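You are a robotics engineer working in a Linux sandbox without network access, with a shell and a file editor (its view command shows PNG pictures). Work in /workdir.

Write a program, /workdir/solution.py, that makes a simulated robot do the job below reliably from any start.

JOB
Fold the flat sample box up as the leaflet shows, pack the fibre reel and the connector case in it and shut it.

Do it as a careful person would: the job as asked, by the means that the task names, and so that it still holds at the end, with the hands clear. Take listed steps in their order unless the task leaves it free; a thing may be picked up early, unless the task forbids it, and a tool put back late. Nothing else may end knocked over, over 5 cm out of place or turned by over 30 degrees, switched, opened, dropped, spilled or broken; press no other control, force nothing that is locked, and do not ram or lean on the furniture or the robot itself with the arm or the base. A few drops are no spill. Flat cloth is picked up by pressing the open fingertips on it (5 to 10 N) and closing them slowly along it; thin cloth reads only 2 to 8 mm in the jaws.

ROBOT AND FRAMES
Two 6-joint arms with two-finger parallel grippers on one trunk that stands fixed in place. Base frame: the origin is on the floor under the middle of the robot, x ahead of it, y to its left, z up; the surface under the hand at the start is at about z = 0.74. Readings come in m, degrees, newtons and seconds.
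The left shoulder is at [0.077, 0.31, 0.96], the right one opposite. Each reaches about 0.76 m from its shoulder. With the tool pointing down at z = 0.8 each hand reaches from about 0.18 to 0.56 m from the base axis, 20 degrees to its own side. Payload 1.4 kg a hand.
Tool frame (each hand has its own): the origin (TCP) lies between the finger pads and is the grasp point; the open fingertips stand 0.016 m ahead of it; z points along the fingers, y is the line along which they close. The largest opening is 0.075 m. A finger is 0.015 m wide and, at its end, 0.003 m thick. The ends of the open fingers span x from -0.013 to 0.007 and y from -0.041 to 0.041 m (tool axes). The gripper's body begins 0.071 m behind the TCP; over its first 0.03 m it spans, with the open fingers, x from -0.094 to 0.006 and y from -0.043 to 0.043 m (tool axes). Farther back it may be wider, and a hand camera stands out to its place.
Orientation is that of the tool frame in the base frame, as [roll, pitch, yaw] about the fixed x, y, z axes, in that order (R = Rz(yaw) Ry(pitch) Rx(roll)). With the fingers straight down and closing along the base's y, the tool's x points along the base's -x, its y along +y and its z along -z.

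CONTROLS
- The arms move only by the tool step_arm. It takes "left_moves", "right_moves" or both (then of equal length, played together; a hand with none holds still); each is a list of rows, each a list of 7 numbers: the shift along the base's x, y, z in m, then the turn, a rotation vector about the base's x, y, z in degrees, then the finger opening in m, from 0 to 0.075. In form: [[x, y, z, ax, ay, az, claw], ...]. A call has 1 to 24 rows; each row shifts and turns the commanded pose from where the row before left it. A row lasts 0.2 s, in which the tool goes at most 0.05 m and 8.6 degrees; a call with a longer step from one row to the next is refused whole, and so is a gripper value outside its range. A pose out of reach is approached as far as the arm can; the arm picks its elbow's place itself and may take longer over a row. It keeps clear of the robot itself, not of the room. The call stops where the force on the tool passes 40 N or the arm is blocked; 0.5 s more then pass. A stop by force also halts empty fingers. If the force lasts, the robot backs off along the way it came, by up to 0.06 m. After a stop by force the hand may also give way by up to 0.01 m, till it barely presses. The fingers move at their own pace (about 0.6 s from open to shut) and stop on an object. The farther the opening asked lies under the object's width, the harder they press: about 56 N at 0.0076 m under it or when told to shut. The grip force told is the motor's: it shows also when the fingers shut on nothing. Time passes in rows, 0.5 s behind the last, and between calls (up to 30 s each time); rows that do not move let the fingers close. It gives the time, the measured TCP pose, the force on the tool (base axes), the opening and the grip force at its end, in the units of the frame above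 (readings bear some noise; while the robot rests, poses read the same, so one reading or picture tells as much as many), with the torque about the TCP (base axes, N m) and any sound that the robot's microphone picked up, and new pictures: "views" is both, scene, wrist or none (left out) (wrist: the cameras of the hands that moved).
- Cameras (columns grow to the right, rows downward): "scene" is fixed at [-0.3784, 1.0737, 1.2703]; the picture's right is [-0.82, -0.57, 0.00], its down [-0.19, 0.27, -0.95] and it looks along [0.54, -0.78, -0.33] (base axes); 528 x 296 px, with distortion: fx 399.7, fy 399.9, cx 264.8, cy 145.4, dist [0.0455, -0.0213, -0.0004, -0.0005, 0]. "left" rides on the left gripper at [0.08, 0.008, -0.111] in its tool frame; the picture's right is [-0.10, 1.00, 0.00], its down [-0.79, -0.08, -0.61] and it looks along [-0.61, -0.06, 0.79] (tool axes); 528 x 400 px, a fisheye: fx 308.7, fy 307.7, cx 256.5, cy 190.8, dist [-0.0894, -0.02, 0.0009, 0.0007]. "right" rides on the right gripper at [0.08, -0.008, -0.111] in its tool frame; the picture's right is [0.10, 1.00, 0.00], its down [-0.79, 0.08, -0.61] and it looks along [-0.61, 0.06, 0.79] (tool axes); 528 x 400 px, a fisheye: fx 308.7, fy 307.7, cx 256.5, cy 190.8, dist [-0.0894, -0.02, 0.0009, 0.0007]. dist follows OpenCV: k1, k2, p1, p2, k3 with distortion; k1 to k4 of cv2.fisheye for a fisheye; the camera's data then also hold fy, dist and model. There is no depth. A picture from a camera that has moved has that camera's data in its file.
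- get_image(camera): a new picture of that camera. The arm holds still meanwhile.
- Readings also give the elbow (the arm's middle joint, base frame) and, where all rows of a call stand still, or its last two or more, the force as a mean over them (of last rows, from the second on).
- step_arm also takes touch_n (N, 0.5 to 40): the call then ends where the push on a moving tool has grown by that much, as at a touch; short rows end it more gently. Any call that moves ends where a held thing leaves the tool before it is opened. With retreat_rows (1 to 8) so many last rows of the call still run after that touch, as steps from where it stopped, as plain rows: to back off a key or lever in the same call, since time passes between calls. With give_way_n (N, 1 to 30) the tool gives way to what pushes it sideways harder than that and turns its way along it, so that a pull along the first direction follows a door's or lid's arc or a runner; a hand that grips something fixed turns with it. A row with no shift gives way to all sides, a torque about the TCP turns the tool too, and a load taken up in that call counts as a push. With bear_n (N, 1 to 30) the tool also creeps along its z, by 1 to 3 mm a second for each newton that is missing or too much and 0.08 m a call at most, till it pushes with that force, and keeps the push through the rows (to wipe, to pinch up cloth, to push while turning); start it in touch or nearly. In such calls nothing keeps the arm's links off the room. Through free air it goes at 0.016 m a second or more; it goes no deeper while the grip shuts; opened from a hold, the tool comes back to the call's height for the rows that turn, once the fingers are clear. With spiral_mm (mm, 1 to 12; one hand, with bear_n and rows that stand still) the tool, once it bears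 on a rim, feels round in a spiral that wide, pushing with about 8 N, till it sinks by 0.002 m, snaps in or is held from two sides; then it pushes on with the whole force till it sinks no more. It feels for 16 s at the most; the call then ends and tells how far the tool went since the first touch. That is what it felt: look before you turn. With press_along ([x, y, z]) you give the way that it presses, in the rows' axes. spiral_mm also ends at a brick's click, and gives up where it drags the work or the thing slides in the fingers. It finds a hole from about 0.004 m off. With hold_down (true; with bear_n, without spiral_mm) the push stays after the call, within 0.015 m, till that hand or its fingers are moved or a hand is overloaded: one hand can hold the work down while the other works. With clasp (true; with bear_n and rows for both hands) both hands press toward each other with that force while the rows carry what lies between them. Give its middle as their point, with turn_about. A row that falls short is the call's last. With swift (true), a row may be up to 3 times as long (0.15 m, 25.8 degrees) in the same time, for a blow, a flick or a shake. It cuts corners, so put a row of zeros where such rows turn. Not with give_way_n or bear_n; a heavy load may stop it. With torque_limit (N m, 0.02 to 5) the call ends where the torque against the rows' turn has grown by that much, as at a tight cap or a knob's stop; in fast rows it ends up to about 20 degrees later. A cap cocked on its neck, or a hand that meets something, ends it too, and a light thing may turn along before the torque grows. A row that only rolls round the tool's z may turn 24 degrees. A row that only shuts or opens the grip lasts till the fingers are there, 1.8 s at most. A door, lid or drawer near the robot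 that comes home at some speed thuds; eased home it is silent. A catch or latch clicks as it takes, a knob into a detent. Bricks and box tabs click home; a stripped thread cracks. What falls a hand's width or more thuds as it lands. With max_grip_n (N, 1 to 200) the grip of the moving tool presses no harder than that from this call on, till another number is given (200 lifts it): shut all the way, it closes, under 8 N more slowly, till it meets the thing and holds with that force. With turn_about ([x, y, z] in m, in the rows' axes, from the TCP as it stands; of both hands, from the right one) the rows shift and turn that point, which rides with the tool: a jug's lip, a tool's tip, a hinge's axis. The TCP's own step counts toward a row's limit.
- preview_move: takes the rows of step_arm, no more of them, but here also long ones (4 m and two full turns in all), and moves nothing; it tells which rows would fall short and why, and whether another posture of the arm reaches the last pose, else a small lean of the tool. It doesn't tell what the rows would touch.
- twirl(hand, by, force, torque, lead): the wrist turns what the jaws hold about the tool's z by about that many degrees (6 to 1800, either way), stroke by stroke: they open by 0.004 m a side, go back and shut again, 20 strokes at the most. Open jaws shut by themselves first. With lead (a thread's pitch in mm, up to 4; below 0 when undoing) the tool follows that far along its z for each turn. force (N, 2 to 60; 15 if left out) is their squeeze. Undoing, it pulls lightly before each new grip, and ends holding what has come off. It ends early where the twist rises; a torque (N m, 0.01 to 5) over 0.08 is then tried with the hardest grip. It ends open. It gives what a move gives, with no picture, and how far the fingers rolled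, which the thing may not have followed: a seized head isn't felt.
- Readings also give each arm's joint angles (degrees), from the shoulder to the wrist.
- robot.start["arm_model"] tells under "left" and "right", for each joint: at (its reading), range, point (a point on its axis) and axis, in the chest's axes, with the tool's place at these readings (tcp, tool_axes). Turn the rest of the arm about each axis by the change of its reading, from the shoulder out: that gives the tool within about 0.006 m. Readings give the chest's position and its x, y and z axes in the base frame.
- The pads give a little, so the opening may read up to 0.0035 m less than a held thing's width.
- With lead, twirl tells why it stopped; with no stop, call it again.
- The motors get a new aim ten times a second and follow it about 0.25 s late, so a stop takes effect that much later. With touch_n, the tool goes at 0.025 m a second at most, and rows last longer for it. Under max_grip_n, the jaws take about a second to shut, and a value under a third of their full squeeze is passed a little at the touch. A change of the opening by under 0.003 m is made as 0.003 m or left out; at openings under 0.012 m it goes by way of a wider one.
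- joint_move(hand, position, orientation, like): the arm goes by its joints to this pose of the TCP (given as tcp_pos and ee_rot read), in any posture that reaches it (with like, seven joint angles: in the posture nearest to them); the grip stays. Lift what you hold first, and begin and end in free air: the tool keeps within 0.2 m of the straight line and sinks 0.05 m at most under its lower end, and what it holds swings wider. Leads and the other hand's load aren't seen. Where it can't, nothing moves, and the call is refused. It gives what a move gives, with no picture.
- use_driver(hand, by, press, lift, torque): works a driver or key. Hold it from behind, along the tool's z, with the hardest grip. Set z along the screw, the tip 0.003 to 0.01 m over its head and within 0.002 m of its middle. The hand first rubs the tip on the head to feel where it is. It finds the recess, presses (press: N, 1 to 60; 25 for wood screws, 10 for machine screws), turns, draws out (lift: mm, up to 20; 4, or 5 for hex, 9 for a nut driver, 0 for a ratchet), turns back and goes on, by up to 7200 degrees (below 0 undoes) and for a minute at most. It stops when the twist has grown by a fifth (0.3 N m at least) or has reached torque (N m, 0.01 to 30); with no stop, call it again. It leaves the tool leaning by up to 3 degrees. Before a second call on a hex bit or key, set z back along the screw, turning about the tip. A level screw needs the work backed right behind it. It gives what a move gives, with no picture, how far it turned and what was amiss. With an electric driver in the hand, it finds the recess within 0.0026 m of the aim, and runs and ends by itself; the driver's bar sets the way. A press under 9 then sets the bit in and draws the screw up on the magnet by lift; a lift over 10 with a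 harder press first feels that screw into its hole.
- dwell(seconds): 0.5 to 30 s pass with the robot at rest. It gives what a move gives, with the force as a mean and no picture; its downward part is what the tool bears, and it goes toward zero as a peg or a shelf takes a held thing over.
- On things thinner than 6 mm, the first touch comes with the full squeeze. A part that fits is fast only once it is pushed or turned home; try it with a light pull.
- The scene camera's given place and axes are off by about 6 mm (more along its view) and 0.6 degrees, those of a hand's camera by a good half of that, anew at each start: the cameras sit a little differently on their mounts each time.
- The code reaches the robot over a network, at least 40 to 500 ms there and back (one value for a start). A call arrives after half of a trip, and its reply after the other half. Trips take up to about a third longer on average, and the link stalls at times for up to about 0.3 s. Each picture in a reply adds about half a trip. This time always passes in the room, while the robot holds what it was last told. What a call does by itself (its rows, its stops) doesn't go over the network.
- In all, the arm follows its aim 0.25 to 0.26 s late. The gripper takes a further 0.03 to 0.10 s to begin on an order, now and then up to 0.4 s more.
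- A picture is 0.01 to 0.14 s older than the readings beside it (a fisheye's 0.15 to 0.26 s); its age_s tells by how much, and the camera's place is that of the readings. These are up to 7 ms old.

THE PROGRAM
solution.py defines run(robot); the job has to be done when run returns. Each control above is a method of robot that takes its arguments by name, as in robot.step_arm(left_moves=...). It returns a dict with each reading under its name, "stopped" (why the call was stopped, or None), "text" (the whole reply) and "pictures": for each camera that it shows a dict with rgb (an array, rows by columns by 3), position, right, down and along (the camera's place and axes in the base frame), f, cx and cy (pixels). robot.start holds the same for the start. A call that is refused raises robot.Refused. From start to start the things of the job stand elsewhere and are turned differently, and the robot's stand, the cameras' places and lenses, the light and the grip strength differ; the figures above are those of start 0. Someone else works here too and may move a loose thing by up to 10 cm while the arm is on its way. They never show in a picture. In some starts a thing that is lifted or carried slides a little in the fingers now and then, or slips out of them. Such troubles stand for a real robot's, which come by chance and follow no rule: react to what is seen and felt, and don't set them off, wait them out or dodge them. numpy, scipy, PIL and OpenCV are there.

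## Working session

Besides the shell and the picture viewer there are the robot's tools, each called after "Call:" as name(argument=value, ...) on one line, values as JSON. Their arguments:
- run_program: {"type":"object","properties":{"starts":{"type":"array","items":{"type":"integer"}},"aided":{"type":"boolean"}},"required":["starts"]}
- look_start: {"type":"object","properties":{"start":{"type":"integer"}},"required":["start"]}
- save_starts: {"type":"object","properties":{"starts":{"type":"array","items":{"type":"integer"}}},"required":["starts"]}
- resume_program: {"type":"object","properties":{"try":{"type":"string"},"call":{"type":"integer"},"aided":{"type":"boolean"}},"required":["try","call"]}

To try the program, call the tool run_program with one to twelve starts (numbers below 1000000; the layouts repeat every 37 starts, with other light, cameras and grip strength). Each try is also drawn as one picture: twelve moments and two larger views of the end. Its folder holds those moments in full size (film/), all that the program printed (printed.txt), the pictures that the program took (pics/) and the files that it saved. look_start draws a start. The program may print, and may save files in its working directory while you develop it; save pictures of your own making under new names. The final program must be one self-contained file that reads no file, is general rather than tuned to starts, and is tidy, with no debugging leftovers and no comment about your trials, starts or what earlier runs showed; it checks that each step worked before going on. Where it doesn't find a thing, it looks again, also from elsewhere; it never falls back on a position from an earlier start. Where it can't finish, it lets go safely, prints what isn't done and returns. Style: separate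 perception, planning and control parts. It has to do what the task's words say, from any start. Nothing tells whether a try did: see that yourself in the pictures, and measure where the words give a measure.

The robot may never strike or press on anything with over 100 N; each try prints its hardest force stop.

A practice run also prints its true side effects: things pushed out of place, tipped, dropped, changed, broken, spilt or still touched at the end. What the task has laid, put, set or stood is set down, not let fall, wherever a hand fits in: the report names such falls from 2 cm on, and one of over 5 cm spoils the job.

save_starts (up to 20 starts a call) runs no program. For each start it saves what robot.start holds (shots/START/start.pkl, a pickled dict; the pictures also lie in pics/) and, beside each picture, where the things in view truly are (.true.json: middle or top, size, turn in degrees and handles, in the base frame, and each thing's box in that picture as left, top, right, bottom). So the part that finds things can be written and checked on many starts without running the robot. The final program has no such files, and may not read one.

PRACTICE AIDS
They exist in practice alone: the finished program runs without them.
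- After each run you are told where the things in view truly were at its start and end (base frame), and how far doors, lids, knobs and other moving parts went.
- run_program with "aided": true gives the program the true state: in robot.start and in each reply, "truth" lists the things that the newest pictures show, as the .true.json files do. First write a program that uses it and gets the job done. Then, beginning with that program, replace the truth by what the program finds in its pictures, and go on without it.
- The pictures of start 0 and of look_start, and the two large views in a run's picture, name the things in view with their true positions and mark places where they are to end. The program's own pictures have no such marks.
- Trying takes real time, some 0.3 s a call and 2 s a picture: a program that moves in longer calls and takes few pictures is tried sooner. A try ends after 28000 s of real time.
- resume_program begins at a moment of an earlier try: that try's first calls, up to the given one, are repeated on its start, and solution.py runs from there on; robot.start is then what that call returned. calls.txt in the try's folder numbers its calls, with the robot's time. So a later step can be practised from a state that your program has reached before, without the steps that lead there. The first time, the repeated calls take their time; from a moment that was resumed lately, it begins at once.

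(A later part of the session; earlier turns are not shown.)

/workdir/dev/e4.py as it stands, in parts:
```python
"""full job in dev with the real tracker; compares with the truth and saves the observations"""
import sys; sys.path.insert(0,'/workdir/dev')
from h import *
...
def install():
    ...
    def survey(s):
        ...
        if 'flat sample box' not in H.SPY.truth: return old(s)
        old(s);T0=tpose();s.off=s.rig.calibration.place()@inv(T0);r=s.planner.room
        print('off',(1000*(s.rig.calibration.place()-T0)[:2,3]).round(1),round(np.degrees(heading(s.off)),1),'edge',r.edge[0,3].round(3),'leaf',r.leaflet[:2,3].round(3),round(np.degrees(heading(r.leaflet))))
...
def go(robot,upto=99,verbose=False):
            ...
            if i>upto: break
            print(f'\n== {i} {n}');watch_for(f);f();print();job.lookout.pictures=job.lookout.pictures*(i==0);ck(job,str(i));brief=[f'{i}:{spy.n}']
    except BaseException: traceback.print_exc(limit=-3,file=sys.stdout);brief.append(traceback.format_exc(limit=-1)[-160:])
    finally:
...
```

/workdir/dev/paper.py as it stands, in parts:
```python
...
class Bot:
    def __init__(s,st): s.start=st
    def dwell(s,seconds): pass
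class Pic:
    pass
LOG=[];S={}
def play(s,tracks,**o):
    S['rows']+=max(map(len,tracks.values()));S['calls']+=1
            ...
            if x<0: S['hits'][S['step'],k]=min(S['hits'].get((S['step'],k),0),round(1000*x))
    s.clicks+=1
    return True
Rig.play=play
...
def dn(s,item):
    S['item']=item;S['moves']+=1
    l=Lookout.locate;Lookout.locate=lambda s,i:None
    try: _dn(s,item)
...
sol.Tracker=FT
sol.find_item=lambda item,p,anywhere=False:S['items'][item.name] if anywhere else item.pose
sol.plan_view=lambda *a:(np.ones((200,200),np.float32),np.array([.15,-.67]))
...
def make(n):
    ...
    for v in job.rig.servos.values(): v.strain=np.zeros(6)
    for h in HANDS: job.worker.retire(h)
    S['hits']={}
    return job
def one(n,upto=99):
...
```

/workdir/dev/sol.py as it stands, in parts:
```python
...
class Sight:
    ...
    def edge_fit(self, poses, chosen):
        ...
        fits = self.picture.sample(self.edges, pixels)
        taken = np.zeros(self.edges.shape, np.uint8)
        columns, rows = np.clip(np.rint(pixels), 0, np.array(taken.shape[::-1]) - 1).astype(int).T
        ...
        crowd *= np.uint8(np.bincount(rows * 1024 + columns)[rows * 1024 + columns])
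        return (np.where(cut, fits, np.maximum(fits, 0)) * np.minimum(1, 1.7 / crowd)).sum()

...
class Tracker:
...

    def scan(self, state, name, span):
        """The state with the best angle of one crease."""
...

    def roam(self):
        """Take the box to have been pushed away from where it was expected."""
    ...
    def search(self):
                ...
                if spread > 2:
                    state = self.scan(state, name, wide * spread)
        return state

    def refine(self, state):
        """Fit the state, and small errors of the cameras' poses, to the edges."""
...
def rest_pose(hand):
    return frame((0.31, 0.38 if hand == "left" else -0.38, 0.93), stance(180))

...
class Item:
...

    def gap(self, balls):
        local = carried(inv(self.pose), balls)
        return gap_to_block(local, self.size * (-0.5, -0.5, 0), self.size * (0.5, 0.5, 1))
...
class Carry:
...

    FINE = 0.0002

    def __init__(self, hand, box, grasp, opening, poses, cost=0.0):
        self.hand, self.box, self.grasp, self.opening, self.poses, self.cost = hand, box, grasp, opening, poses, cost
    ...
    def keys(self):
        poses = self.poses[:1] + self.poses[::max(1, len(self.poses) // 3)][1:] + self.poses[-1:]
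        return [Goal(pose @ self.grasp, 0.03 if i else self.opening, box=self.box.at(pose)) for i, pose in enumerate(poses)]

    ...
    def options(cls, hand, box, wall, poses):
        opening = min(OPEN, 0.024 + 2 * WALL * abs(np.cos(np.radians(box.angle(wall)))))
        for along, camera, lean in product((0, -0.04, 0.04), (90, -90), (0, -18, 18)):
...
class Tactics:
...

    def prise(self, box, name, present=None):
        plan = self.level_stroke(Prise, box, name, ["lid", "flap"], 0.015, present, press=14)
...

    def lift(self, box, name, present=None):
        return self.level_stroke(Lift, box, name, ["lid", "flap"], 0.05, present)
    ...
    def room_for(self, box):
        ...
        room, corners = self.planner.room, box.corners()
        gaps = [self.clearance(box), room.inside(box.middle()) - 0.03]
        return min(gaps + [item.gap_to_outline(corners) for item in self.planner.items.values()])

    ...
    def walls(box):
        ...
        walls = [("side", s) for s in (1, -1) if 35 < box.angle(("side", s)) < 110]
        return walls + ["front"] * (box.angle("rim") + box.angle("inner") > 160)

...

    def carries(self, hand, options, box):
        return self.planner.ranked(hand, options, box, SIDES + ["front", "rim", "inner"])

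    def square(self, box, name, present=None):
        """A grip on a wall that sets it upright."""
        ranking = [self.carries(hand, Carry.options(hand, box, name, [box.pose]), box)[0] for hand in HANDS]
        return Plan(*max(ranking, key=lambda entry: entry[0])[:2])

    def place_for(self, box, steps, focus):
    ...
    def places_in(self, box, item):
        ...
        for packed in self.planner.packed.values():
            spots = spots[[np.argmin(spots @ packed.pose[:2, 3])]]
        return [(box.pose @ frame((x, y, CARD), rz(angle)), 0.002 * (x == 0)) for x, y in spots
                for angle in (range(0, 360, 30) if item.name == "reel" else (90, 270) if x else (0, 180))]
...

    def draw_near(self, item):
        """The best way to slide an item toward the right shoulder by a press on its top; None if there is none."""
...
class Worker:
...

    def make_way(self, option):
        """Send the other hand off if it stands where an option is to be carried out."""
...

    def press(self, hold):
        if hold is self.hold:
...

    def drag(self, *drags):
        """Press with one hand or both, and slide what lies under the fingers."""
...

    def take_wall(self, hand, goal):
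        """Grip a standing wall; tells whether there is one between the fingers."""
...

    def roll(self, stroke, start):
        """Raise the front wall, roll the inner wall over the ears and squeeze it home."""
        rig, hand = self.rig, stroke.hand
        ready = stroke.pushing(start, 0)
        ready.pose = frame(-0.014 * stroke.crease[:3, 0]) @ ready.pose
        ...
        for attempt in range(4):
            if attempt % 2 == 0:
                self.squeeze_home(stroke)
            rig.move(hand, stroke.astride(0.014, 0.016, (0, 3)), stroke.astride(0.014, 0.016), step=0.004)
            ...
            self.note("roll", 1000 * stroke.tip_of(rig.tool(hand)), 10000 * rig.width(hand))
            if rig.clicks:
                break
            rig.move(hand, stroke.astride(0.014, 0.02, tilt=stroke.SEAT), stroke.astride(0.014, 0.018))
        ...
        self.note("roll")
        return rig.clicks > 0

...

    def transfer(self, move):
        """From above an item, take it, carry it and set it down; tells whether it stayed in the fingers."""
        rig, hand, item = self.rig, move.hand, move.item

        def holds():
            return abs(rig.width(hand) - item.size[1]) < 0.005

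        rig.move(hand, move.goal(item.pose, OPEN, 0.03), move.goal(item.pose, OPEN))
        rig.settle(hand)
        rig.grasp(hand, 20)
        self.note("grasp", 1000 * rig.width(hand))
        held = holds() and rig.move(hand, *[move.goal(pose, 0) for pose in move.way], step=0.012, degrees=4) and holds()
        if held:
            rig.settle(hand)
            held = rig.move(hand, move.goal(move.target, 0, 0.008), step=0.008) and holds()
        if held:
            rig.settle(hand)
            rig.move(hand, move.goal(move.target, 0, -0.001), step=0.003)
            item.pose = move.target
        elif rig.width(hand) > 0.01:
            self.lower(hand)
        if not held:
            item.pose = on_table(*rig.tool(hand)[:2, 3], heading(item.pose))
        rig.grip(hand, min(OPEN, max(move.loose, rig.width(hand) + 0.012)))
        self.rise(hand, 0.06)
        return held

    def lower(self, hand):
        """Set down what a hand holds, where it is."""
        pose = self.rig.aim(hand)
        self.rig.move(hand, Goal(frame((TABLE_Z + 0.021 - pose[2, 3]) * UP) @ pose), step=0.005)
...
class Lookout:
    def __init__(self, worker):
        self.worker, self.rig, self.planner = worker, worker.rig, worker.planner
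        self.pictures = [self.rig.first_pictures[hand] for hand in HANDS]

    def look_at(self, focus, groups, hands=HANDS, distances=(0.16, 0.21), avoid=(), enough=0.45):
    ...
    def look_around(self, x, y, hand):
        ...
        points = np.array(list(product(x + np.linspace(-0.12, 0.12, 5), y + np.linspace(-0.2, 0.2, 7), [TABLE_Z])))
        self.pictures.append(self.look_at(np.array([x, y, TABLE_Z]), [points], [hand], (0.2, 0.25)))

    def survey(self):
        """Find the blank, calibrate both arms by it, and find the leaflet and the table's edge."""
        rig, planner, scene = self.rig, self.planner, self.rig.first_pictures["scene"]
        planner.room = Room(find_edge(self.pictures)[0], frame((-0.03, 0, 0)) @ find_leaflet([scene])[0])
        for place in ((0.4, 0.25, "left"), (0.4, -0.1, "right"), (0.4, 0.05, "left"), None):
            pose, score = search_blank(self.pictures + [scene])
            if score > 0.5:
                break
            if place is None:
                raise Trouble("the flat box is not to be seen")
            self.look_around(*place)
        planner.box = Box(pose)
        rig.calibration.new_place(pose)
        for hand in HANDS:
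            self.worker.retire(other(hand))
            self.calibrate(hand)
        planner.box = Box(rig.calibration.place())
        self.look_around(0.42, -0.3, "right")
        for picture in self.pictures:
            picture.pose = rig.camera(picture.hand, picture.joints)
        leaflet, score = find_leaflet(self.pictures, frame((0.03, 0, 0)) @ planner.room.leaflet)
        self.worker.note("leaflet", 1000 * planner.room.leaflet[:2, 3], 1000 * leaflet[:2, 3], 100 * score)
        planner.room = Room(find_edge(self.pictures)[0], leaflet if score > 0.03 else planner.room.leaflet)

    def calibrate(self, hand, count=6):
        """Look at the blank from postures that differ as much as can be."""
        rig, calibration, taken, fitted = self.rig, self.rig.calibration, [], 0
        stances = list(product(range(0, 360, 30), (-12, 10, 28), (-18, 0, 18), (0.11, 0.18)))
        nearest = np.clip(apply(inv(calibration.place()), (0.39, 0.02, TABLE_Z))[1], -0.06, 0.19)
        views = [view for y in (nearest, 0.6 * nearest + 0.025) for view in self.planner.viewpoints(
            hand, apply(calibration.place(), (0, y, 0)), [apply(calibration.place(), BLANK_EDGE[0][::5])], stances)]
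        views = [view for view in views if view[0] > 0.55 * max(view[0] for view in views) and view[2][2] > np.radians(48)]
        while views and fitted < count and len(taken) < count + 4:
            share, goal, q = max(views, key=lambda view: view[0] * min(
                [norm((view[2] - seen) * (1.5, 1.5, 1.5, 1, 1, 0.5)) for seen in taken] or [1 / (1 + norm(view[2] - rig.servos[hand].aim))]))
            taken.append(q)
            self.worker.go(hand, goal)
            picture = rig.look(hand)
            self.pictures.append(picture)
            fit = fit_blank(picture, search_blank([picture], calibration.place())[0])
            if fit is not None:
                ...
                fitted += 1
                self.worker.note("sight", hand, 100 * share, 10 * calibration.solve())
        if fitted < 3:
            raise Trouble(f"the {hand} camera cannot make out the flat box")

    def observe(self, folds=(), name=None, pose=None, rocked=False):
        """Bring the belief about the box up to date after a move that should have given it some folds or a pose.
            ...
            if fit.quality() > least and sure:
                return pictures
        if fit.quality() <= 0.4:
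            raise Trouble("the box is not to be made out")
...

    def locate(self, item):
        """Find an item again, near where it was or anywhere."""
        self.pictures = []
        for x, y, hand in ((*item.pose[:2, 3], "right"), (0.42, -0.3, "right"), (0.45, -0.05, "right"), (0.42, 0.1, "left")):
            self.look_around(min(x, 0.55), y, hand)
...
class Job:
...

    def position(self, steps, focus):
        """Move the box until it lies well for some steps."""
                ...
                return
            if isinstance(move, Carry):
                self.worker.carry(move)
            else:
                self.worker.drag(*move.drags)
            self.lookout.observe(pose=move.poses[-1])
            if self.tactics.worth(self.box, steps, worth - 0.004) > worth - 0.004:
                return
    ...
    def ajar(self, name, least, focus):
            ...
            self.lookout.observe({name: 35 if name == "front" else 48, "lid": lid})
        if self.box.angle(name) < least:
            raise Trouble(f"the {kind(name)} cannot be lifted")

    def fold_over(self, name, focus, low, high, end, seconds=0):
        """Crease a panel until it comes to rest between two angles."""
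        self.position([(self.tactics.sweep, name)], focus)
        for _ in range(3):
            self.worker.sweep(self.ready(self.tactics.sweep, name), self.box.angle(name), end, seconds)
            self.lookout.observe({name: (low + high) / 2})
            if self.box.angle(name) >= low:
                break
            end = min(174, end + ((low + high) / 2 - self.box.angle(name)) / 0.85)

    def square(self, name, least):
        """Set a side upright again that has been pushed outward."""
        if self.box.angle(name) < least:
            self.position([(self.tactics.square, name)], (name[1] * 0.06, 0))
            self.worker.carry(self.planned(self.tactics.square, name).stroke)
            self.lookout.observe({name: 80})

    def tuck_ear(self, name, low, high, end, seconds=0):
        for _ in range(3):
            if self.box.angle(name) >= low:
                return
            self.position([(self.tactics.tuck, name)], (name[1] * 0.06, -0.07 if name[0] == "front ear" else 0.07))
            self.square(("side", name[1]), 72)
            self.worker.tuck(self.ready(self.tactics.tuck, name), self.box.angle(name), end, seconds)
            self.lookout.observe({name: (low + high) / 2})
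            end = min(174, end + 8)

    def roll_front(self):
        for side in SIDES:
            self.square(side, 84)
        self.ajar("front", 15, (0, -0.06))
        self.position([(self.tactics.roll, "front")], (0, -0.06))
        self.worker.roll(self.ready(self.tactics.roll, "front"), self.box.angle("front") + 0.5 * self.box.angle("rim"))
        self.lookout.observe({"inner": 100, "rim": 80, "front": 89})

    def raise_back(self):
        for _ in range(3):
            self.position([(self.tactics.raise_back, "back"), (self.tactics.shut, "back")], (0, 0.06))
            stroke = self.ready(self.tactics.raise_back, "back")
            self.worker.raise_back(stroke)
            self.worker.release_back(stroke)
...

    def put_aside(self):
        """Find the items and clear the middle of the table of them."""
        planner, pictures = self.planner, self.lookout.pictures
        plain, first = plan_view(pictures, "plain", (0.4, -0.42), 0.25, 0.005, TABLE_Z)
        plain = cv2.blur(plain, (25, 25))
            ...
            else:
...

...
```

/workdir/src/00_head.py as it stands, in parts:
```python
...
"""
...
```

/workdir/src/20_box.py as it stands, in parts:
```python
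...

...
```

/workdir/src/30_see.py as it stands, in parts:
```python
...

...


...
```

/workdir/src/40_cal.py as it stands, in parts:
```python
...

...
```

```bash
cd /workdir; mkdir -p old/bk/089 && cp src/*.py old/bk/089/; cat > /tmp/p1.py <<'E'
import sys;sys.path.insert(0,'/workdir/dev')
from ed import *
# tracker
cut(TR,"        taken = np.zeros(self.edges.shape, np.uint8)","        return (np.where(cut, fits",'''        taken = np.zeros(self.edges.shape, np.float32)
        columns, rows = np.clip(np.rint(pixels), 0, np.array(taken.shape[::-1]) - 1).astype(int).T
        np.add.at(taken, (rows, columns), 1)
        crowd = cv2.boxFilter(taken, -1, (5, 5), normalize=False)[rows, columns]
''')
cut(TR,"    def scan(self, state, name, span):","    def roam(self):",'''    def scan(self, state, name, span, against=None):
        """The state with the best angle of one crease; the crease `against` gives way by as much."""
        index = 3 + CREASES.index(name)
        way = np.r_[0, 0, 0, [(each == name) - (each == against) for each in CREASES]]
        edges = np.isin(EDGE_PANEL, family(name) + [NAMES.index(PANELS[name][0])])
        low, step = (-65 if "ear" in kind(name) else -5), 0.42 / FOLDS.get(kind(name), (0.04,))[0] ** 0.6
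        changes = (3 if against else step) * np.arange(-(span // step), span // step + 1)
        tried = [state + change * way for change in changes if low < state[index] + change < 135 or change == 0]
        return max(tried, key=lambda each: self.score(each, edges))

''')
sub(TR,'''                    state = self.scan(state, name, wide * spread)
''','''                    state = self.scan(state, name, wide * spread)
                if spread > 5 and name == "back":
                    state = self.scan(state, name, wide * spread / 4, "lid")
''')
# control
cut(C,"    def play(self, tracks, **options):","    def line(self",'''    def play(self, tracks, carrying=False, **options):
        """Play lists of (joint angles, opening, wrench), one list a hand, side by side; tells whether all went well.
        Unless something is being carried, it does not matter if the fingers lose their hold on the way."""
        rows, sources = {hand: [] for hand in tracks}, []
        for i in range(max(len(track) for track in tracks.values())):
            steps = {hand: self.servos[hand].row(*track[min(i, len(track) - 1)]) for hand, track in tracks.items()}
            parts = int(max(max(norm(s[:3]) / 0.048, norm(s[3:6]) / 8.3) for s in steps.values())) + 1
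            sources += [i] * parts
            for hand, step in steps.items():
                rows[hand] += [[float(v) for v in (*step[:6] / parts, step[6])]] * parts
        for part in np.array_split(range(len(sources)), -(-len(sources) // 24)):
            self.reading = self.robot.step_arm(
                **{hand + "_moves": [moves[i] for i in part] for hand, moves in rows.items()}, **options)
            self.clicks += str(self.reading.get("heard")).count("click")
            upset = self.reading["stopped"] or "out of reach" in self.reading["text"]
            if upset:
                break
        for hand, servo in self.servos.items():
            if upset and hand in tracks:
                servo.command = read_pose(self.reading, hand)
            servo.update(self.reading)
            if upset and hand in tracks:
                servo.aim, servo.drag, servo.wrench = servo.q, np.zeros(6), np.zeros(6)
        lost = re.search(r"row (\\d+).*held thing left", str(self.reading["stopped"]))
        if lost and not carrying:
            done = sources[part[0] + min(int(lost[1]), len(part)) - 1]
            return self.play({hand: track[min(done, len(track) - 1):] + track[-1:] for hand, track in tracks.items()}, True, **options)
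        return not upset

''')
sub(H,"import math\n","import math\nimport re\n")
sub(P,"0.38 if hand == \"left\" else -0.38, 0.93)","0.38 if hand == \"left\" else -0.38, 0.955)")
# worker
cut(A,"    def make_way(self, option):","    def press(self",'''    def make_way(self, option, poses=()):
        """Send the other hand off if it stands where an option is to be carried out, or where the box is to go."""
        reach, beside = self.planner.reach(option.hand, option.keys()), self.planner.parked(other(option.hand))
        gaps = [self.planner.box.at(pose).gap(beside.balls) - 0.02 for pose in poses]
        if min(gaps + [1 if reach.balls is None else reach.leeway_to(beside)]) < 0.012:
            self.retire(other(option.hand))

''')
cut(A,"    def drag(self, *drags):","    def prise(self",'''    def drag(self, *drags, poses=()):
        """Press with one hand or both, and slide what lies under the fingers."""
        self.let_go()
        self.make_way(drags[0], poses)
        for drag, staying in zip(drags, (None, drags[0].hand)):
            with self.staying(staying):
                self.press(drag)
            self.hold = None
        rows = int(max(norm(np.diff(drag.path, axis=0), axis=1).sum() for drag in drags) / 0.006) + 2
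        self.both({drag.hand: [drag.sliding(share) for share in np.r_[np.linspace(0, 1, rows), 1, 1]] for drag in drags})
        for self.hold in drags:
            self.let_go()

    def carry(self, carry):
        """Take the box by a wall and lead it along some poses. Returns the pose at which it was let go."""
        rig, hand, first, last = self.rig, carry.hand, carry.poses[0], carry.poses[-1]
        self.let_go()
        self.make_way(carry, carry.poses)
        self.go(hand, carry.goal(first, 0.05, carry.opening))
        for height in (0.031, 0):
            rig.move(hand, carry.goal(first, height, carry.opening))
            rig.settle(hand)
        thickness, reached = rig.grasp(hand, 20), first
        self.note("wall", 10000 * thickness)
        if thickness > 0.001:
            if rig.move(hand, *[carry.goal(pose, 0.003) for pose in carry.poses], carry.goal(last), degrees=2.5, carrying=True):
                rig.settle(hand, 0.002, 1)
            reached = min(carry.poses, key=lambda pose: norm(to_vector(inv(carry.goal(pose).pose) @ rig.tool(hand))))
        rig.grip(hand, Carry.OPENING)
        self.rise(hand, 0.055)
        return reached

''')
cut(A,"    def take_wall(self","    def lift(self")
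cut(A,"    def transfer(self, move):","    def lower(self",'''    def transfer(self, move):
        """From above an item, take it, carry it and set it down; tells whether it stayed in the fingers."""
        rig, hand, item = self.rig, move.hand, move.item

        def carried_to(*goals, **pace):
            return (abs(rig.width(hand) - item.size[1]) < 0.005 and rig.move(hand, *goals, carrying=True, **pace)
                    and abs(rig.width(hand) - item.size[1]) < 0.005)

        rig.move(hand, move.goal(item.pose, OPEN, 0.03))
        rig.settle(hand)
        rig.move(hand, move.goal(item.pose, OPEN))
        rig.settle(hand)
        rig.grasp(hand, 20)
        self.note("grasp", 1000 * rig.width(hand))
        held = carried_to(*[move.goal(pose, 0) for pose in move.way], step=0.012, degrees=4)
        if held:
            rig.settle(hand)
            held = carried_to(move.goal(move.target, 0, 0.008))
        if held:
            rig.settle(hand)
            rig.move(hand, move.goal(move.target, 0, -0.001), step=0.003)
            rig.grip(hand, min(OPEN, move.loose))
            item.pose = move.target
        else:
            self.set_down(hand)
            item.pose = on_table(*rig.tool(hand)[:2, 3], heading(item.pose))
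        self.rise(hand, 0.06)
        return held

''')
s=open(A).read();s=s[:s.index("    def lower(self")]+'''    def set_down(self, hand):
        """Open a hand; an item that it holds is first lowered until it stands."""
        rig, pose = self.rig, self.rig.aim(hand)
        if rig.servos[hand].width == 0 and rig.width(hand) > 0.018:
            rig.move(hand, Goal(frame(min(0, TABLE_Z + 0.021 - pose[2, 3]) * UP) @ pose), step=0.005)
        rig.grip(hand, min(OPEN, rig.width(hand) + 0.012))

    def withdraw(self):
        """Let go of everything and bring both hands to rest."""
        self.let_go()
        for hand in sorted(HANDS, key=lambda hand: -self.rig.tool(hand)[2, 3]):
            if not self.rests(hand):
                self.set_down(hand)
                self.rise(hand)
        for hand in 2 * HANDS:
            self.retire(hand)

'''
open(A,'w').write(s)
sub(W,'''    FINE = 0.0002

    def __init__(self, hand, box, grasp''','''    FINE, OPENING = 0.0002, 0.034

    def __init__(self, hand, box, grasp''')
sub(W,"0.03 if i else self.opening","self.OPENING if i else self.opening")
sub(W,"min(OPEN, 0.024 + 2 * WALL","min(OPEN, cls.OPENING + 1.6 * WALL")
# tactics
sub(S,'''        gaps = [self.clearance(box), room.inside(box.middle()) - 0.03]
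''','''        gaps = [self.clearance(box), room.inside(box.middle()) - 0.03, room.inside(box.outline("floor")).min() + 0.045]
''')
cut(S,"    def carries(self","    def square(self",'''    def carries(self, hand, options, box):
        """Rank grips on the walls; a wall that hangs over the table's edge is better left alone."""
        options = list(options)
        for option in options:
            option.cost += 0.3 * max(0, 0.015 - self.planner.room.inside(option.goal(box.pose).pose[:3, 3]))
        return self.planner.ranked(hand, options, box, SIDES + ["front", "rim", "inner"])

''')
# lookout
cut(L,"    def survey(self):","    def observe(self",'''    def survey(self):
        """Find the blank, calibrate both arms by it, and find the leaflet and the table's edge."""
        rig, planner, scene = self.rig, self.planner, self.rig.look_from_afar()
        rig.calibration.forget()
        self.pictures = [rig.look(hand) for hand in HANDS]
        edge = find_edge(self.pictures + [rig.first_pictures[hand] for hand in HANDS])[0]
        planner.room = Room(edge, frame((-0.03, 0, 0)) @ find_leaflet([scene])[0])
        for place in ((0.4, 0.25, "left"), (0.4, -0.1, "right"), (0.4, 0.05, "left"), None):
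            pose, score = search_blank(self.pictures + [scene])
            if score > 0.5:
                break
            if place is None:
                raise Trouble("the flat box is not to be seen")
            self.look_around(*place)
        planner.box = Box(pose)
        rig.calibration.new_place(pose)
        postures = {hand: [] for hand in HANDS}
        for hand, count in (("left", 5), ("right", 6), ("left", 1)):
            self.worker.retire(other(hand))
            self.calibrate(hand, count, postures[hand])
        if rig.calibration.solve() > 16:
            raise Trouble("the flat box has been moved")
        planner.box = Box(rig.calibration.place())
        self.look_around(0.42, -0.3, "right")
        for picture in self.pictures:
            picture.pose = rig.camera(picture.hand, picture.joints)
        leaflet, score = find_leaflet(self.pictures, frame((0.03, 0, 0)) @ planner.room.leaflet)
        self.worker.note("leaflet", 1000 * planner.room.leaflet[:2, 3], 1000 * leaflet[:2, 3], 100 * score)
        planner.room = Room(find_edge(self.pictures)[0], leaflet if score > 0.03 else planner.room.leaflet)

    def calibrate(self, hand, count, taken):
        """Look at the blank from postures that differ as much as can be from those taken so far."""
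        rig, calibration, fitted = self.rig, self.rig.calibration, 0
        stances = list(product(range(0, 360, 30), (-12, 10, 28), (-18, 0, 18), (0.11, 0.18)))
        nearest = np.clip(apply(inv(calibration.place()), (0.39, 0.02, TABLE_Z))[1], -0.06, 0.19)
        views = [view for y in (nearest, 0.6 * nearest + 0.025) for view in self.planner.viewpoints(
            hand, apply(calibration.place(), (0, y, 0)), [apply(calibration.place(), BLANK_EDGE[0][::5])], stances)]
        views = [view for view in views if view[0] > 0.55 * max(view[0] for view in views) and view[2][2] > np.radians(48)]
        for _ in range((count + 4) * bool(views)):
            share, goal, q = max(views, key=lambda view: view[0] * min(
                [norm((view[2] - seen) * (1.5, 1.5, 1.5, 1, 1, 0.5)) for seen in taken] or [1 / (1 + norm(view[2] - rig.servos[hand].aim))]))
            taken.append(q)
            self.worker.go(hand, goal)
            picture = rig.look(hand)
            self.pictures.append(picture)
            fit = fit_blank(picture, search_blank([picture], calibration.place())[0])
            if fit is not None:
                calibration.add(hand, picture.joints, *fit)
                fitted += 1
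                self.worker.note("sight", hand, 100 * share, 10 * calibration.solve())
            if fitted == count:
                break
        if 2 * fitted < count:
            raise Trouble(f"the {hand} camera cannot make out the flat box")

''')
cut(CAL,"    def __init__(self):","    def solve(self):",'''    def __init__(self):
        self.mounts = {}
        self.begin(IDENTITY)

    def begin(self, pose):
        """Start afresh, with the blank at about this pose."""
        self.models = {hand: ArmModel(hand) for hand in HANDS}
        self.place, self.sightings = pose, []

    def add(self, hand, q, camera_in_blank, weight):
        self.sightings.append((hand, q, inv(camera_in_blank), weight))
        self.solve()

''')
s=open(CAL).read();s=s[:s.index("    def solve(self):")]+'''    def solve(self):
        """Fit the errors of both arms and the place of the blank; returns the worst misfit."""
        def unpack(x):
            return {hand: ArmModel(hand, x[12 * i:12 * i + 12]) for i, hand in enumerate(HANDS)}, on_table(*x[24:])

        def misfit(x):
            models, place = unpack(x)
            blank = inv(place)
            errors = [weight @ to_vector(blank @ models[hand].tool(q) @ self.mounts[hand] @ view)
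                      for hand, q, view, weight in self.sightings]
            return np.concatenate(errors + [x[:24] / np.tile(ArmModel.SPREAD, 2), (x - start)[24:]])

        start = np.r_[self.models["left"].errors, self.models["right"].errors, self.place[:2, 3], heading(self.place)]
        fit = least_squares(misfit, start, loss="soft_l1", f_scale=2, x_scale=0.002, max_nfev=15)
        self.models, self.place = unpack(fit.x)
        return abs(fit.fun[:6 * len(self.sightings)]).max()


'''
open(CAL,'w').write(s)
s=open(L).read().replace("calibration.place()","calibration.place").replace("        rig.calibration.forget()\n","").replace("rig.calibration.new_place(pose)","rig.calibration.begin(pose)").replace('''                self.worker.note("sight", hand, 100 * share, 10 * calibration.solve())\n''','').replace("            share, goal, q = max(views, key=lambda view: view[0] * min(","            _, goal, q = max(views, key=lambda view: view[0] * min(")
s=s.replace('''        if rig.calibration.solve() > 16:''','''        self.worker.note("sights", len(rig.calibration.sightings), 10 * rig.calibration.solve())
        if rig.calibration.solve() > 16:''').replace("        self.pictures = [self.rig.first_pictures[hand] for hand in HANDS]\n","        self.pictures = []\n")
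open(L,'w').write(s)
sub(C,'''    def look(self, hand):''','''    def look_from_afar(self):
        """A new picture from the fixed camera."""
        return Picture(self.robot.get_image(camera="scene")["pictures"]["scene"])

    def look(self, hand):''')
for f in('/workdir/dev/e4.py',):
    s=open(f).read().replace("calibration.place()","calibration.place");open(f,'w').write(s)
E
python3 /tmp/p1.py; grep -n "first_pictures\|calibration.place" src/*.py | cut -c1-170; sed -n '/^class Picture/,/def sample/p' src/30_see.py | head -70
```

```text
src/50_ctl.py:86:        self.first_pictures = {name: Picture(data) for name, data in robot.start["pictures"].items()}
src/50_ctl.py:88:            picture = self.first_pictures[hand]
src/60_plan.py:179:        lens = rig.first_pictures[hand]
src/75_look.py:39:        edge = find_edge(self.pictures + [rig.first_pictures[hand] for hand in HANDS])[0]
src/75_look.py:57:        planner.box = Box(rig.calibration.place)
src/75_look.py:69:        nearest = np.clip(apply(inv(calibration.place), (0.39, 0.02, TABLE_Z))[1], -0.06, 0.19)
src/75_look.py:71:            hand, apply(calibration.place, (0, y, 0)), [apply(calibration.place, BLANK_EDGE[0][::5])], stances)]
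src/75_look.py:80:            fit = fit_blank(picture, search_blank([picture], calibration.place)[0])
class Picture:
    """A camera picture with its lens model and the colour maps that the finders use."""

    def __init__(self, data):
        self.data = {key: data[key] for key in ("model", "dist")}
        u, _, v = np.linalg.svd(np.array([data["right"], data["down"], data["along"]], float).T)
        self.pose = self.told = frame(data["position"], u @ v)
        self.focal = np.array([data["f"], data["fy"]])
        self.centre = np.array([data["cx"], data["cy"]])
        self.rgb = np.asarray(data["rgb"])
        self.hand = self.joints = None
        self.classify()

    def classify(self):
        """Colour maps and masks, judged against the colour of the table."""
        colour = cv2.GaussianBlur(self.rgb.astype(np.float32), (0, 0), 0.6)
        self.grey = colour.mean(-1)
        rows, columns = np.mgrid[:len(colour):4, :colour.shape[1]:4]
        some = colour[::4, ::4][self.shows(np.stack([columns, rows], -1))]
        bright = some[some.mean(1) > 0.7 * np.percentile(some.mean(1), 90)]
        warm = (bright[:, 0] - bright[:, 2]) / bright.sum(1)
        colour /= np.median(bright[abs(warm - np.percentile(warm, 15)) < 0.015], axis=0)
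        self.grey = colour.mean(-1)
        self.warmth = (colour[..., 0] - colour[..., 2]) / (colour.sum(-1) + 0.1)
        red, green, blue = np.moveaxis(cv2.GaussianBlur(colour, (0, 0), 0.8), -1, 0)
        self.yellow = (green - blue > 0.2 * (red + green + blue + 0.1)) & (red - green < 0.3 * (red - blue))
        self.blue = blue - red > 0.17 * (red + green + blue + 0.1)
        self.card = (self.warmth > 0.07) & (red - green > 0.2 * (red - blue)) & (self.grey > 0.13) & ~self.yellow
        dark = (self.grey < 0.45) & ~(self.card | self.blue | self.yellow)
        self.plain = ~(dark | self.card | self.blue | self.yellow)
        self.hidden = cv2.morphologyEx(dark.astype(np.uint8), cv2.MORPH_OPEN, np.ones((5, 5)))

    def hide(self, balls):
        """Mark what these balls cover as hidden."""
        local = apply(inv(self.pose), balls[:, :3])
        near = (norm(local, axis=1) > 1.5 * balls[:, 3]) & (local[:, 2] > 0.2 * norm(local, axis=1))
        radii = np.arcsin(balls[near, 3] / norm(local[near], axis=1)) * self.focal[0] * 1.1
        for (column, row), radius in zip(self.project(local[near]), radii):
            cv2.circle(self.hidden, (int(column), int(row)), int(radius + 2), 1, -1)

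    def project(self, points):
        """Pixels of points given in the camera's frame."""
        x, y, z = np.moveaxis(np.asarray(points, float), -1, 0)
        k = self.data["dist"]
        if self.data["model"] == "fisheye":
            radius = np.hypot(x, y) + 1e-12
            angle = np.minimum(np.arctan2(radius, z), 1.35)
            a = angle ** 2
            scale = angle * (1 + a * (k[0] + a * (k[1] + a * (k[2] + a * k[3])))) / radius
        else:
            z = np.maximum(z, 1e-3)
            a = np.minimum((x * x + y * y) / z ** 2, 1.5)
            scale = (1 + a * (k[0] + a * (k[1] + a * k[4]))) / z
        return np.stack([x * scale, y * scale], -1) * self.focal + self.centre

    def rays(self, pixels):
        """Unit rays, in the camera's frame, through pixels."""
        xy = (np.asarray(pixels, float) - self.centre) / self.focal
        bent = norm(xy, axis=-1) + 1e-12
        k, r = self.data["dist"], bent
        fisheye = self.data["model"] == "fisheye"
        last = (k[2], k[3]) if fisheye else (k[4], 0)
        for _ in range(12):
            a = r * r
            r = bent / (1 + a * (k[0] + a * (k[1] + a * (last[0] + a * last[1]))))
        angle = r if fisheye else np.arctan(r)
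        return np.concatenate([xy * (np.sin(angle) / bent)[..., None], np.cos(angle)[..., None]], -1)

    def pixels(self, points):
        """Pixels of points given in the base frame."""
```

```bash
cd /workdir; cat > /tmp/p2.py <<'E'
import sys;sys.path.insert(0,'/workdir/dev')
from ed import *
sub(J,'''            if isinstance(move, Carry):
                self.worker.carry(move)
            else:
                self.worker.drag(*move.drags)
            self.lookout.observe(pose=move.poses[-1])
''','''            if isinstance(move, Carry):
                self.lookout.observe(pose=self.worker.carry(move))
            else:
                self.worker.drag(*move.drags, poses=move.poses)
                self.lookout.observe(pose=move.poses[-1])
''')
cut(J,"    def fold_over(self","    def draw_near(self",'''    def fold_over(self, name, focus, low, high, end, seconds=0):
        """Crease a panel until it comes to rest between two angles."""
        for _ in range(3):
            if self.box.angle(name) >= low:
                return
            self.position([(self.tactics.sweep, name)], focus)
            self.worker.sweep(self.ready(self.tactics.sweep, name), self.box.angle(name), end, seconds)
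            self.lookout.observe({name: (low + high) / 2})
            end = min(174, end + np.clip(((low + high) / 2 - self.box.angle(name)) / 0.85, 0, 10))
        self.insist(self.box.angle(name) > low - 10, f"the {kind(name)} springs back")

    def fold_side(self):
        """Fold up a side that is not yet up; of two, the one that is easier to get at."""
        sides = [side for side in SIDES if self.box.angle(side) < 70]
        if sides:
            name = max(sides, key=lambda side: 1 if len(sides) == 1 or self.box.angle(side) > 12 else self.tactics.place_for(
                self.box, [(self.tactics.pinch, side)], (side[1] * 0.06, 0))[0])
            self.ajar(name, 12, (name[1] * 0.06, 0))
            self.fold_over(name, (name[1] * 0.06, 0), 82, 96, 158)

    def fold_tuck(self, name, *details):
        """Crease a wing or the flap of the lid."""
        focus = (0, 0.24) if name == "flap" else (name[1] * 0.06, 0.2)
        self.ajar(name, 30, focus)
        self.fold_over(name, focus, *details)

    def square(self, name, slack):
        """Set a side upright again that leans."""
        if abs(self.box.angle(name) - 90) > slack:
            self.position([(self.tactics.square, name)], (name[1] * 0.06, 0))
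            self.worker.carry(self.planned(self.tactics.square, name).stroke)
            self.lookout.observe({name: (self.box.angle(name) + 180) / 3})

    def tuck_ear(self, name, slack=0):
        """Turn an ear in. The back wall only gets past ears that have come all the way round."""
        low, high, end, seconds = (79, 93, 161, 0) if name in FRONT_EARS else (88, 100, 171, 1)
        for _ in range(3):
            if self.box.angle(name) >= low - slack:
                return
            self.position([(self.tactics.tuck, name)], (name[1] * 0.06, -0.07 if name in FRONT_EARS else 0.07))
            self.square(("side", name[1]), 18)
            self.worker.tuck(self.ready(self.tactics.tuck, name), self.box.angle(name), end, seconds)
            self.lookout.observe({name: (low + high) / 2})
            end, seconds = min(174, end + 8), seconds + 2
        self.insist(self.box.angle(name) > low - 10, f"a {kind(name)} does not stay in")

    def roll_front(self):
        """Raise the front wall and roll the inner wall over, till its tabs are in their slots."""
        rolled = {"inner": 100, "rim": 80, "front": 89}
        for _ in range(3):
            for ear in FRONT_EARS:
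                self.tuck_ear(ear, 10)
            for side in SIDES:
                self.square(side, 6)
            self.ajar("front", 15, (0, -0.06))
            self.position([(self.tactics.roll, "front")], (0, -0.06))
            clicks = self.worker.roll(self.ready(self.tactics.roll, "front"), self.box)
            self.lookout.observe(rolled)
            if clicks > 1 or clicks and self.box.rolled():
                self.planner.box = self.box.folded(rolled)
                return
        self.insist(self.box.rolled(), "the tabs of the front wall do not catch")

    def raise_back(self):
        """Crease the back wall so that it stays half up, with the lid above it."""
        for _ in range(3):
            for ear in BACK_EARS:
                self.tuck_ear(ear, 4)
            self.position([(self.tactics.raise_back, "back"), (self.tactics.shut, "back")], (0, 0.06))
            stroke = self.ready(self.tactics.raise_back, "back")
            reached = self.worker.raise_back(stroke)
            self.worker.release_back(stroke)
            self.lookout.observe({"back": 38, "lid": 32} if reached > 80 else {"back": 20, "lid": 50})
            if reached > 80 and self.box.angle("back") > 20:
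                return
            for ear in BACK_EARS:
                self.lookout.observe({ear: 80})
        self.insist(self.box.angle("back") > 20, "the back wall does not stay up")

    def shut(self):
        """Shut the lid, with the wings and the flap inside, and see that it stays down."""
        for _ in range(4):
            self.position([(self.tactics.shut, "back")], (0, 0.03))
            plan = self.planned(self.tactics.shut, "back")
            self.worker.let_go()
            self.worker.shut(plan.stroke, plan.horn, plan.hold, self.box.angle("flap"))
            self.rig.robot.dwell(seconds=5)
            self.lookout.observe({"lid": 92, "back": 88, "flap": 87})
            if self.box.angle("back") + self.box.angle("lid") > 172:
                return
        raise Trouble("the lid does not stay down")

    def transfer(self, item, arrived, targets, remedy):
        """Bring an item to one of the places that a function gives. It is looked at from just above before and after."""
        worker, remedied = self.worker, False
        worker.let_go()
        for _ in range(8):
            if arrived(item):
                return
            plan = self.tactics.transfer(self.box, item, targets(item))
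            move, expected = plan.stroke, item.pose
            if plan.worth < (-0.05 if remedied else -0.005) or move is None:
                remedied = True
                remedy(item)
                continue
            self.worker.note("transfer", item.name, 1000 * plan.worth, move.hand, 1000 * move.target[:2, 3], 1000 * max(pose[2, 3] - TABLE_Z for pose in move.way))
            worker.retire(other(move.hand))
            worker.go(move.hand, move.goal(item.pose, OPEN, 0.055))
            if self.lookout.check(item, move.hand) and norm(to_vector(inv(expected) @ item.pose) * (1, 1, 1, 0.1, 0.1, 0.1)) < 0.02:
                self.worker.note("moved", 1000 * (item.pose - expected)[:2, 3])
                worker.transfer(move)
                self.lookout.check(item, move.hand)
                self.worker.note("landed", 1000 * (item.pose - move.target)[:2, 3])
        self.insist(arrived(item), f"the {item.name} cannot be carried")

''')
cut(J,"    def put_aside(self):","        def places(item):",'''    def put_aside(self):
        """Find the items and clear the middle of the table of them."""
        planner, pictures = self.planner, self.lookout.pictures
        plain, first = plan_view(pictures, "plain", (0.4, -0.42), 0.25, 0.005, TABLE_Z)
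        plain = cv2.blur(plain, (25, 25))
        for name in Item.SIZES:
            item = Item(name, on_table(0.45, -0.2, 0))
            self.lookout.locate(item, pictures * (name not in planner.items))
            planner.items[name] = item

''')
s=open(J).read();s=s[:s.index("            if item.pose[1, 3] > -0.385:")]+'''            self.transfer(item, lambda item: item.pose[1, 3] < -0.385, places, self.draw_near)

    def pack(self):
        """Lay the case along one wall of the box and the reel beside it."""
        planner = self.planner
        for name in sorted(planner.items):
            self.transfer(planner.items[name], lambda item: item.lies_in(self.box), lambda item: self.tactics.places_in(self.box, item),
                          lambda item: self.position([(self.tactics.pack, each) for each in planner.items], (0, 0)))
            planner.packed[name] = Item(name, inv(self.box.pose) @ planner.items.pop(name).pose)
            self.lookout.observe(name="floor")

    def steps(self):
        """The steps of the job, each with its title."""
        steps = [("looking round", self.lookout.survey), ("clearing the table", self.put_aside),
                 ("loosening the lid", partial(self.lid_ajar, 22))]
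        steps += [("raising a side", self.fold_side)] * 2
        steps += [(f"tucking in a {kind(ear)}", partial(self.tuck_ear, ear)) for ear in FRONT_EARS + BACK_EARS]
        steps += [("rolling the front wall", self.roll_front)]
        steps += [("creasing a wing", partial(self.fold_tuck, wing, 87, 105, 172, 2)) for wing in WINGS]
        steps += [("creasing the flap", partial(self.fold_tuck, "flap", 55, 75, 128))]
        return steps + [("raising the back wall", self.raise_back), ("packing", self.pack), ("shutting the lid", self.shut)]

    def attempt(self, title, step):
        """Do a step; after trouble, let go, look again and start it over. Tells whether it is done."""
        for again in range(3):
            try:
                if again:
                    self.worker.withdraw()
                    if step != self.lookout.survey:
                        self.lookout.observe()
                step()
                return True
            except (Trouble, self.rig.robot.Refused) as trouble:
                print(f"Trouble in {title}: {trouble}.")
        return False

    def run(self):
        steps = self.steps()
        try:
            while steps and self.attempt(*steps[0]):
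                steps.pop(0)
        finally:
            with suppress(Trouble):
                self.worker.withdraw()
            print("Not done: " + ", ".join(title for title, _ in steps) + "." if steps else "The box is folded, packed and shut.")


def run(robot):
    Job(robot).run()
'''
s=s.replace('''    def position(self, steps, focus):''','''    @staticmethod
    def insist(condition, trouble):
        if not condition:
            raise Trouble(trouble)

    def position(self, steps, focus):''').replace('''        if self.box.angle(name) < least:
            raise Trouble(f"the {kind(name)} cannot be lifted")
''','''        self.insist(self.box.angle(name) >= least, f"the {kind(name)} cannot be lifted")
''')
open(J,'w').write(s)
sub(H,"import contextmanager","import contextmanager, suppress")
s=open(L).read();s=s[:s.index("    def locate(self")]+'''    def check(self, item, hand):
        """Look at an item from where a hand is, or else search for it; tells whether it was seen from there."""
        pose = find_item(item, [self.rig.look(hand)])
        if pose is None:
            self.locate(item)
        else:
            item.seen_at(pose)
        return pose is not None

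    def locate(self, item, pictures=()):
        """Find an item in some pictures or else in new ones, near where it was or anywhere."""
        pictures = list(pictures)
        for x, y, hand in ((*item.pose[:2, 3], "right"), (0.42, -0.3, "right"), (0.45, -0.05, "right"), (0.42, 0.1, "left"), (0, 0, None)):
            pose = find_item(item, pictures, True) if pictures else None
            if pose is not None:
                item.seen_at(pose)
                return
            if hand:
                pictures.append(self.look_around(min(x, 0.55), y, hand))
        raise Trouble(f"the {item.name} is not to be seen")


'''
s=s.replace("        self.pictures.append(self.look_at(np.array([x, y, TABLE_Z]), [points], [hand], (0.2, 0.25)))","        return self.look_at(np.array([x, y, TABLE_Z]), [points], [hand], (0.2, 0.25))")
s=s.replace("            self.look_around(*place)","            self.pictures.append(self.look_around(*place))").replace('''        self.look_around(0.42, -0.3, "right")''','''        self.pictures.append(self.look_around(0.42, -0.3, "right"))''')
s=s.replace("                return pictures\n","                return\n").replace("        return pictures\n","")
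open(L,'w').write(s)
sub(P,'''    def gap(self, balls):
        local = carried''','''    def seen_at(self, pose):
        """Take a pose from a picture, which cannot tell one end of the case from the other, nor how the reel is turned."""
        turned = wrap(2 * (heading(pose) - heading(self.pose))) / 2 * (self.name == "case")
        self.pose = frame(pose[:3, 3], turn(UP, heading(self.pose) + turned))

    def lies_in(self, box):
        return (abs(self.balls(inv(box.pose) @ self.pose)[:, :2]) < (HALF_X - 0.013, HALF_Y - 0.018)).all()

    def gap(self, balls):
        local = carried''')
sub(S,'''            spots = spots[[np.argmin(spots @ packed.pose[:2, 3])]]
''','''            spots = [max([*spots, *product((-0.045, 0.045), (-0.03, 0.033))], key=lambda spot: min(
                packed.gap(np.array([(*spot, 0.012, 0.027)])), 0.008) - 0.1 * norm(spot))]
''')
sub(B,'''    def point(self, x, y, z=CARD):''','''    def rolled(self):
        return self.angle("front") > 75 and self.angle("rim") + self.angle("inner") > 160

    def point(self, x, y, z=CARD):''')
sub(S,'''(box.angle("rim") + box.angle("inner") > 160)''','box.rolled()')
sub(A,'''    def roll(self, stroke, start):
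        """Raise the front wall, roll the inner wall over the ears and squeeze it home."""
        rig, hand = self.rig, stroke.hand
''','''    def roll(self, stroke, box):
        """Raise the front wall, roll the inner wall over the ears and squeeze it home. Returns how many clicks were heard."""
        rig, hand, start = self.rig, stroke.hand, box.angle("front") + 0.5 * box.angle("rim")
''')
sub(A,'''            if rig.clicks:
                break''','''            if rig.clicks > 1 or rig.clicks and attempt > 1:
                break''')
sub(A,"        return rig.clicks > 0","        return rig.clicks")
sub(A,'''            if attempt % 2 == 0:
                self.squeeze_home''','''            if attempt % 2 == 0 and not rig.clicks:
                self.squeeze_home''')
f='/workdir/dev/e4.py'
sub(f,"watch_for(f);f();print()","watch_for(f);assert job.attempt(n,f),'GAVE UP';print()")
sub(f,'''    except BaseException''','''        if upto>=15: job.worker.withdraw();spy.dwell(seconds=25);snap('scene');state('final')
    except BaseException''')
f='/workdir/dev/paper.py'
sub(f,"    s.clicks+=1\n","    s.clicks+=2\n")
sub(f,"Lookout.locate=lambda s,i:None","Lookout.locate=lambda s,i,p=():None")
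sub(f,"sol.find_item=lambda item,p,anywhere=False:S['items'][item.name] if anywhere else item.pose","sol.find_item=lambda item,p,anywhere=False:S['items'][item.name] if anywhere else item.pose")
sub(f,"    for h in HANDS: job.worker.retire(h)\n","    for h in HANDS: job.worker.retire(h)\n    job.lookout.pictures=[0]\n")
sub(f,"    def dwell(s,seconds): pass","    def dwell(s,seconds): pass\n    Refused=KeyError")
sub(f,"def play(s,tracks,**o):","def play(s,tracks,carrying=False,**o):")
E
python3 /tmp/p2.py && python3 build.py && grep -n "def to_vector" -A4 src/00_head.py && python3 dev/paper.py 9 7 2>&1 | tail -20
```

```text
90:def to_vector(pose):
91-    return np.r_[pose[:3, 3], rotation_vector(pose)]
92-
93-
94-def blend(a, b, t):
7: 0.38,0.24,13 e0.20 L0.55,0.24 | 2:m 3:m FAIL 4 the hands cannot get at the side | 91c 209s cpu16 
9: 0.51,0.18,168 e0.26 L0.69,-0.03 | 3:m 4:m 5:m 6:m 7:m 8:m 10:m 11:m 13:m 14:mm 15:m | 452c 975s cpu90 
```

```bash
cd /workdir; cat > /tmp/t2.py <<'E'
import sys;sys.path.insert(0,'/workdir/dev');sys.argv+=['-v']
from paper import *
job=one(7,3)
b=job.box;print({k:round(v) for k,v in b.folds.items()},b.pose[:2,3],np.degrees(heading(b.pose)),{k:v.pose[:2,3] for k,v in job.planner.items.items()},np.degrees(heading(job.planner.room.leaflet)))
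s=[s for s in SIDES if b.angle(s)<60][0]
table(job,[(job.tactics.pinch,s)],(s[1]*.06,0),[0,-22,-45,22],xs=np.arange(.26,.45,.03))
E
python3 /tmp/t2.py
```

```text
== 1 clearing the table
   transfer reel 15 right [ 280. -435.] 14
   transfer case 15 right [ 385. -435.] 14
== 2 loosening the lid
   position 1 Slide:['l']->[ 0.33 -0.04],13
   plan lid 8 Prise:l(-90,-1,0)@[0.34 0.09] Hold:r@[0.35 0.07]z[-0.1  0.2] None
   position 16 None
   plan lid 14 Lift:l(-90,35,-15)@[0.34 0.09] Hold:r@[0.31 0.06]z[-0.1  0.4] None
== 3 raising a side
   position 10 Slide:['l', 'r']->[ 0.45 -0.08],45
   plan ('side', -1) 18 Pinch:r(90,35,0)@[ 0.42 -0.17] None Hold:l@[0.34 0.04]z[-0.1 -0.2]
   position 16 None
   plan ('side', -1) 14 Sweep:r(90,33,0)@[ 0.42 -0.17] Hold:l@[ 0.42 -0.05]z[ 0.1 -0.2] None
7: 0.38,0.24,13 e0.20 L0.55,0.24 | 2:m 3:m | 91c 209s cpu15 
{'lid': 26, 'back': -2, ('side', -1): 89} [ 0.452 -0.078] 45.00000000000001 {'reel': array([ 0.28 , -0.435]), 'case': array([ 0.385, -0.435])} -8.0
yaw 0 cols y (-0.12, -0.05, 0.02, 0.09, 0.16, 0.23)
0.26        r-58        r-54        r-49        r-44        r-39        r-34
0.29        r-29        r-29        r-29        r-29        r-29        r-19
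0.32        r-19        r-19        r-19        r-19        r-19         r11
0.35         r11         r11         r11         r11         r11     -99|-99
0.38       -99|5       -99|5       -99|5       -99|5     -99|-99     -99|-99
0.41      -99|15      -99|15      -99|15      -99|15     -99|-99     -99|-99
0.44      -99|15         r11      -99|15      -99|14     -99|-99     -99|-99
yaw -22 cols y (-0.12, -0.05, 0.02, 0.09, 0.16, 0.23)
0.26        r-72        r-67        r-62        r-58        r-53        r-48
0.29        r-42        r-37        r-33        r-28        r-24        r-24
0.32        r-19        r-19        r-19        r-19        r-19        r-19
0.35          r3          r3          r3          r3          r3          r3
0.38      -99|15      -99|15      -99|15      -99|11      -99|11     -99|-99
0.41          r2         r11     -99|-99      -99|11      -99|11     -99|-99
0.44        r-24        r-15        r-10         r-1          r7     -99|-99
yaw -45 cols y (-0.12, -0.05, 0.02, 0.09, 0.16, 0.23)
0.26        r-61        r-56        r-51        r-46        r-41        r-36
0.29        r-31        r-26        r-24        r-24        r-24        r-24
0.32        r-22        r-22        r-22        r-22        r-22        r-22
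0.35         r-7         r-7         r-7         r-7         r-7         r-7
0.38        r-18        r-28        r-19        r-11         r-2          r6
0.41        r-42        r-54        r-46        r-37        r-28        r-20
0.44        r-66        r-64        r-72        r-63        r-55        r-46
yaw 22 cols y (-0.12, -0.05, 0.02, 0.09, 0.16, 0.23)
0.26        r-70        r-65        r-60        r-55        r-51        r-46
0.29        r-51        r-51        r-51        r-51        r-51        r-31
0.32        r-51        r-51        r-51        r-51        r-51        r-31
0.35        r-37        r-37        r-37        r-37        r-37        r-31
0.38        r-29        r-29        r-29        r-29        r-29        r-29
0.41         r-4         r-4         r-4         r-4         r-4         r-4
0.44      -99|15      -99|15      -99|15         r-7        r-13         r-5
```

```bash
cd /workdir; sed -i 's/^table(.*/table(job,[(job.tactics.pinch,s)],(s[1]*.06,0),[45,68,-45,-68,-90,135,158,180],xs=np.arange(.32,.52,.03),ys=(-.26,-.19,-.12,-.05,.02,.09))/; s/;sys.argv+=.*//' /tmp/t2.py; python3 /tmp/t2.py | tr -s ' ' | grep -v '^0... r.* r.* r.* r.* r.* r'
```

```text
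7: 0.38,0.24,13 e0.20 L0.55,0.24 | 2:m 3:m | 91c 209s cpu15 
{'lid': 26, 'back': -2, ('side', -1): 89} [ 0.452 -0.078] 45.00000000000001 {'reel': array([ 0.28 , -0.435]), 'case': array([ 0.385, -0.435])} -8.0
yaw 45 cols y (-0.26, -0.19, -0.12, -0.05, 0.02, 0.09)
0.47 r-14 -99|15 -99|15 -99|15 r2 r-45
0.50 r5 -99|15 -99|15 -99|15 r-2 r-62
yaw 68 cols y (-0.26, -0.19, -0.12, -0.05, 0.02, 0.09)
0.50 r7 -99|15 -99|15 -99|15 r-40 r-84
yaw -45 cols y (-0.26, -0.19, -0.12, -0.05, 0.02, 0.09)
0.38 -99|-99 r12 r-18 r-28 r-19 r-11
0.41 -99|-99 r8 r-42 r-54 r-46 r-37
yaw -68 cols y (-0.26, -0.19, -0.12, -0.05, 0.02, 0.09)
0.35 15|-99 r-6 r3 r-37 r-37 r-29
0.38 14|-99 r-15 r-23 r-41 r-63 r-55
0.41 6|-99 r-19 r-49 r-45 r-89 r-81
0.44 -13|-99 r-34 r-76 r-67 r-116 r-107
0.47 -99|-99 r-48 r-97 r-93 r-123 r-133
0.50 -99|-99 r-52 r-101 r-119 r-127 r-159
yaw -90 cols y (-0.26, -0.19, -0.12, -0.05, 0.02, 0.09)
0.32 9|-99 15|-99 r-2 r-33 r-24 r-32
0.35 2|-99 5|-99 r-28 r-59 r-51 r-58
0.38 0|-99 1|-99 r-43 r-67 r-77 r-77
0.41 -2|-99 -0|-99 r-47 r-84 r-103 r-94
0.44 -99|-99 -99|-99 r-51 r-98 r-129 r-120
0.47 -99|-99 -99|-99 r-55 r-124 r-149 r-147
0.50 -99|-99 r10 r-59 r-129 r-158 r-173
yaw 135 cols y (-0.26, -0.19, -0.12, -0.05, 0.02, 0.09)
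yaw 158 cols y (-0.26, -0.19, -0.12, -0.05, 0.02, 0.09)
0.32 r-117 r-72 r-11 r9 -99|-99 -99|-99
yaw 180 cols y (-0.26, -0.19, -0.12, -0.05, 0.02, 0.09)
0.32 r-131 r-61 r9 -99|-99 -99|-99 -99|-99
0.35 r-131 r-61 r9 -99|-99 -99|-99 -99|-99
0.50 r11 -99|-99 r-38 r-94 r-97 r-93
```

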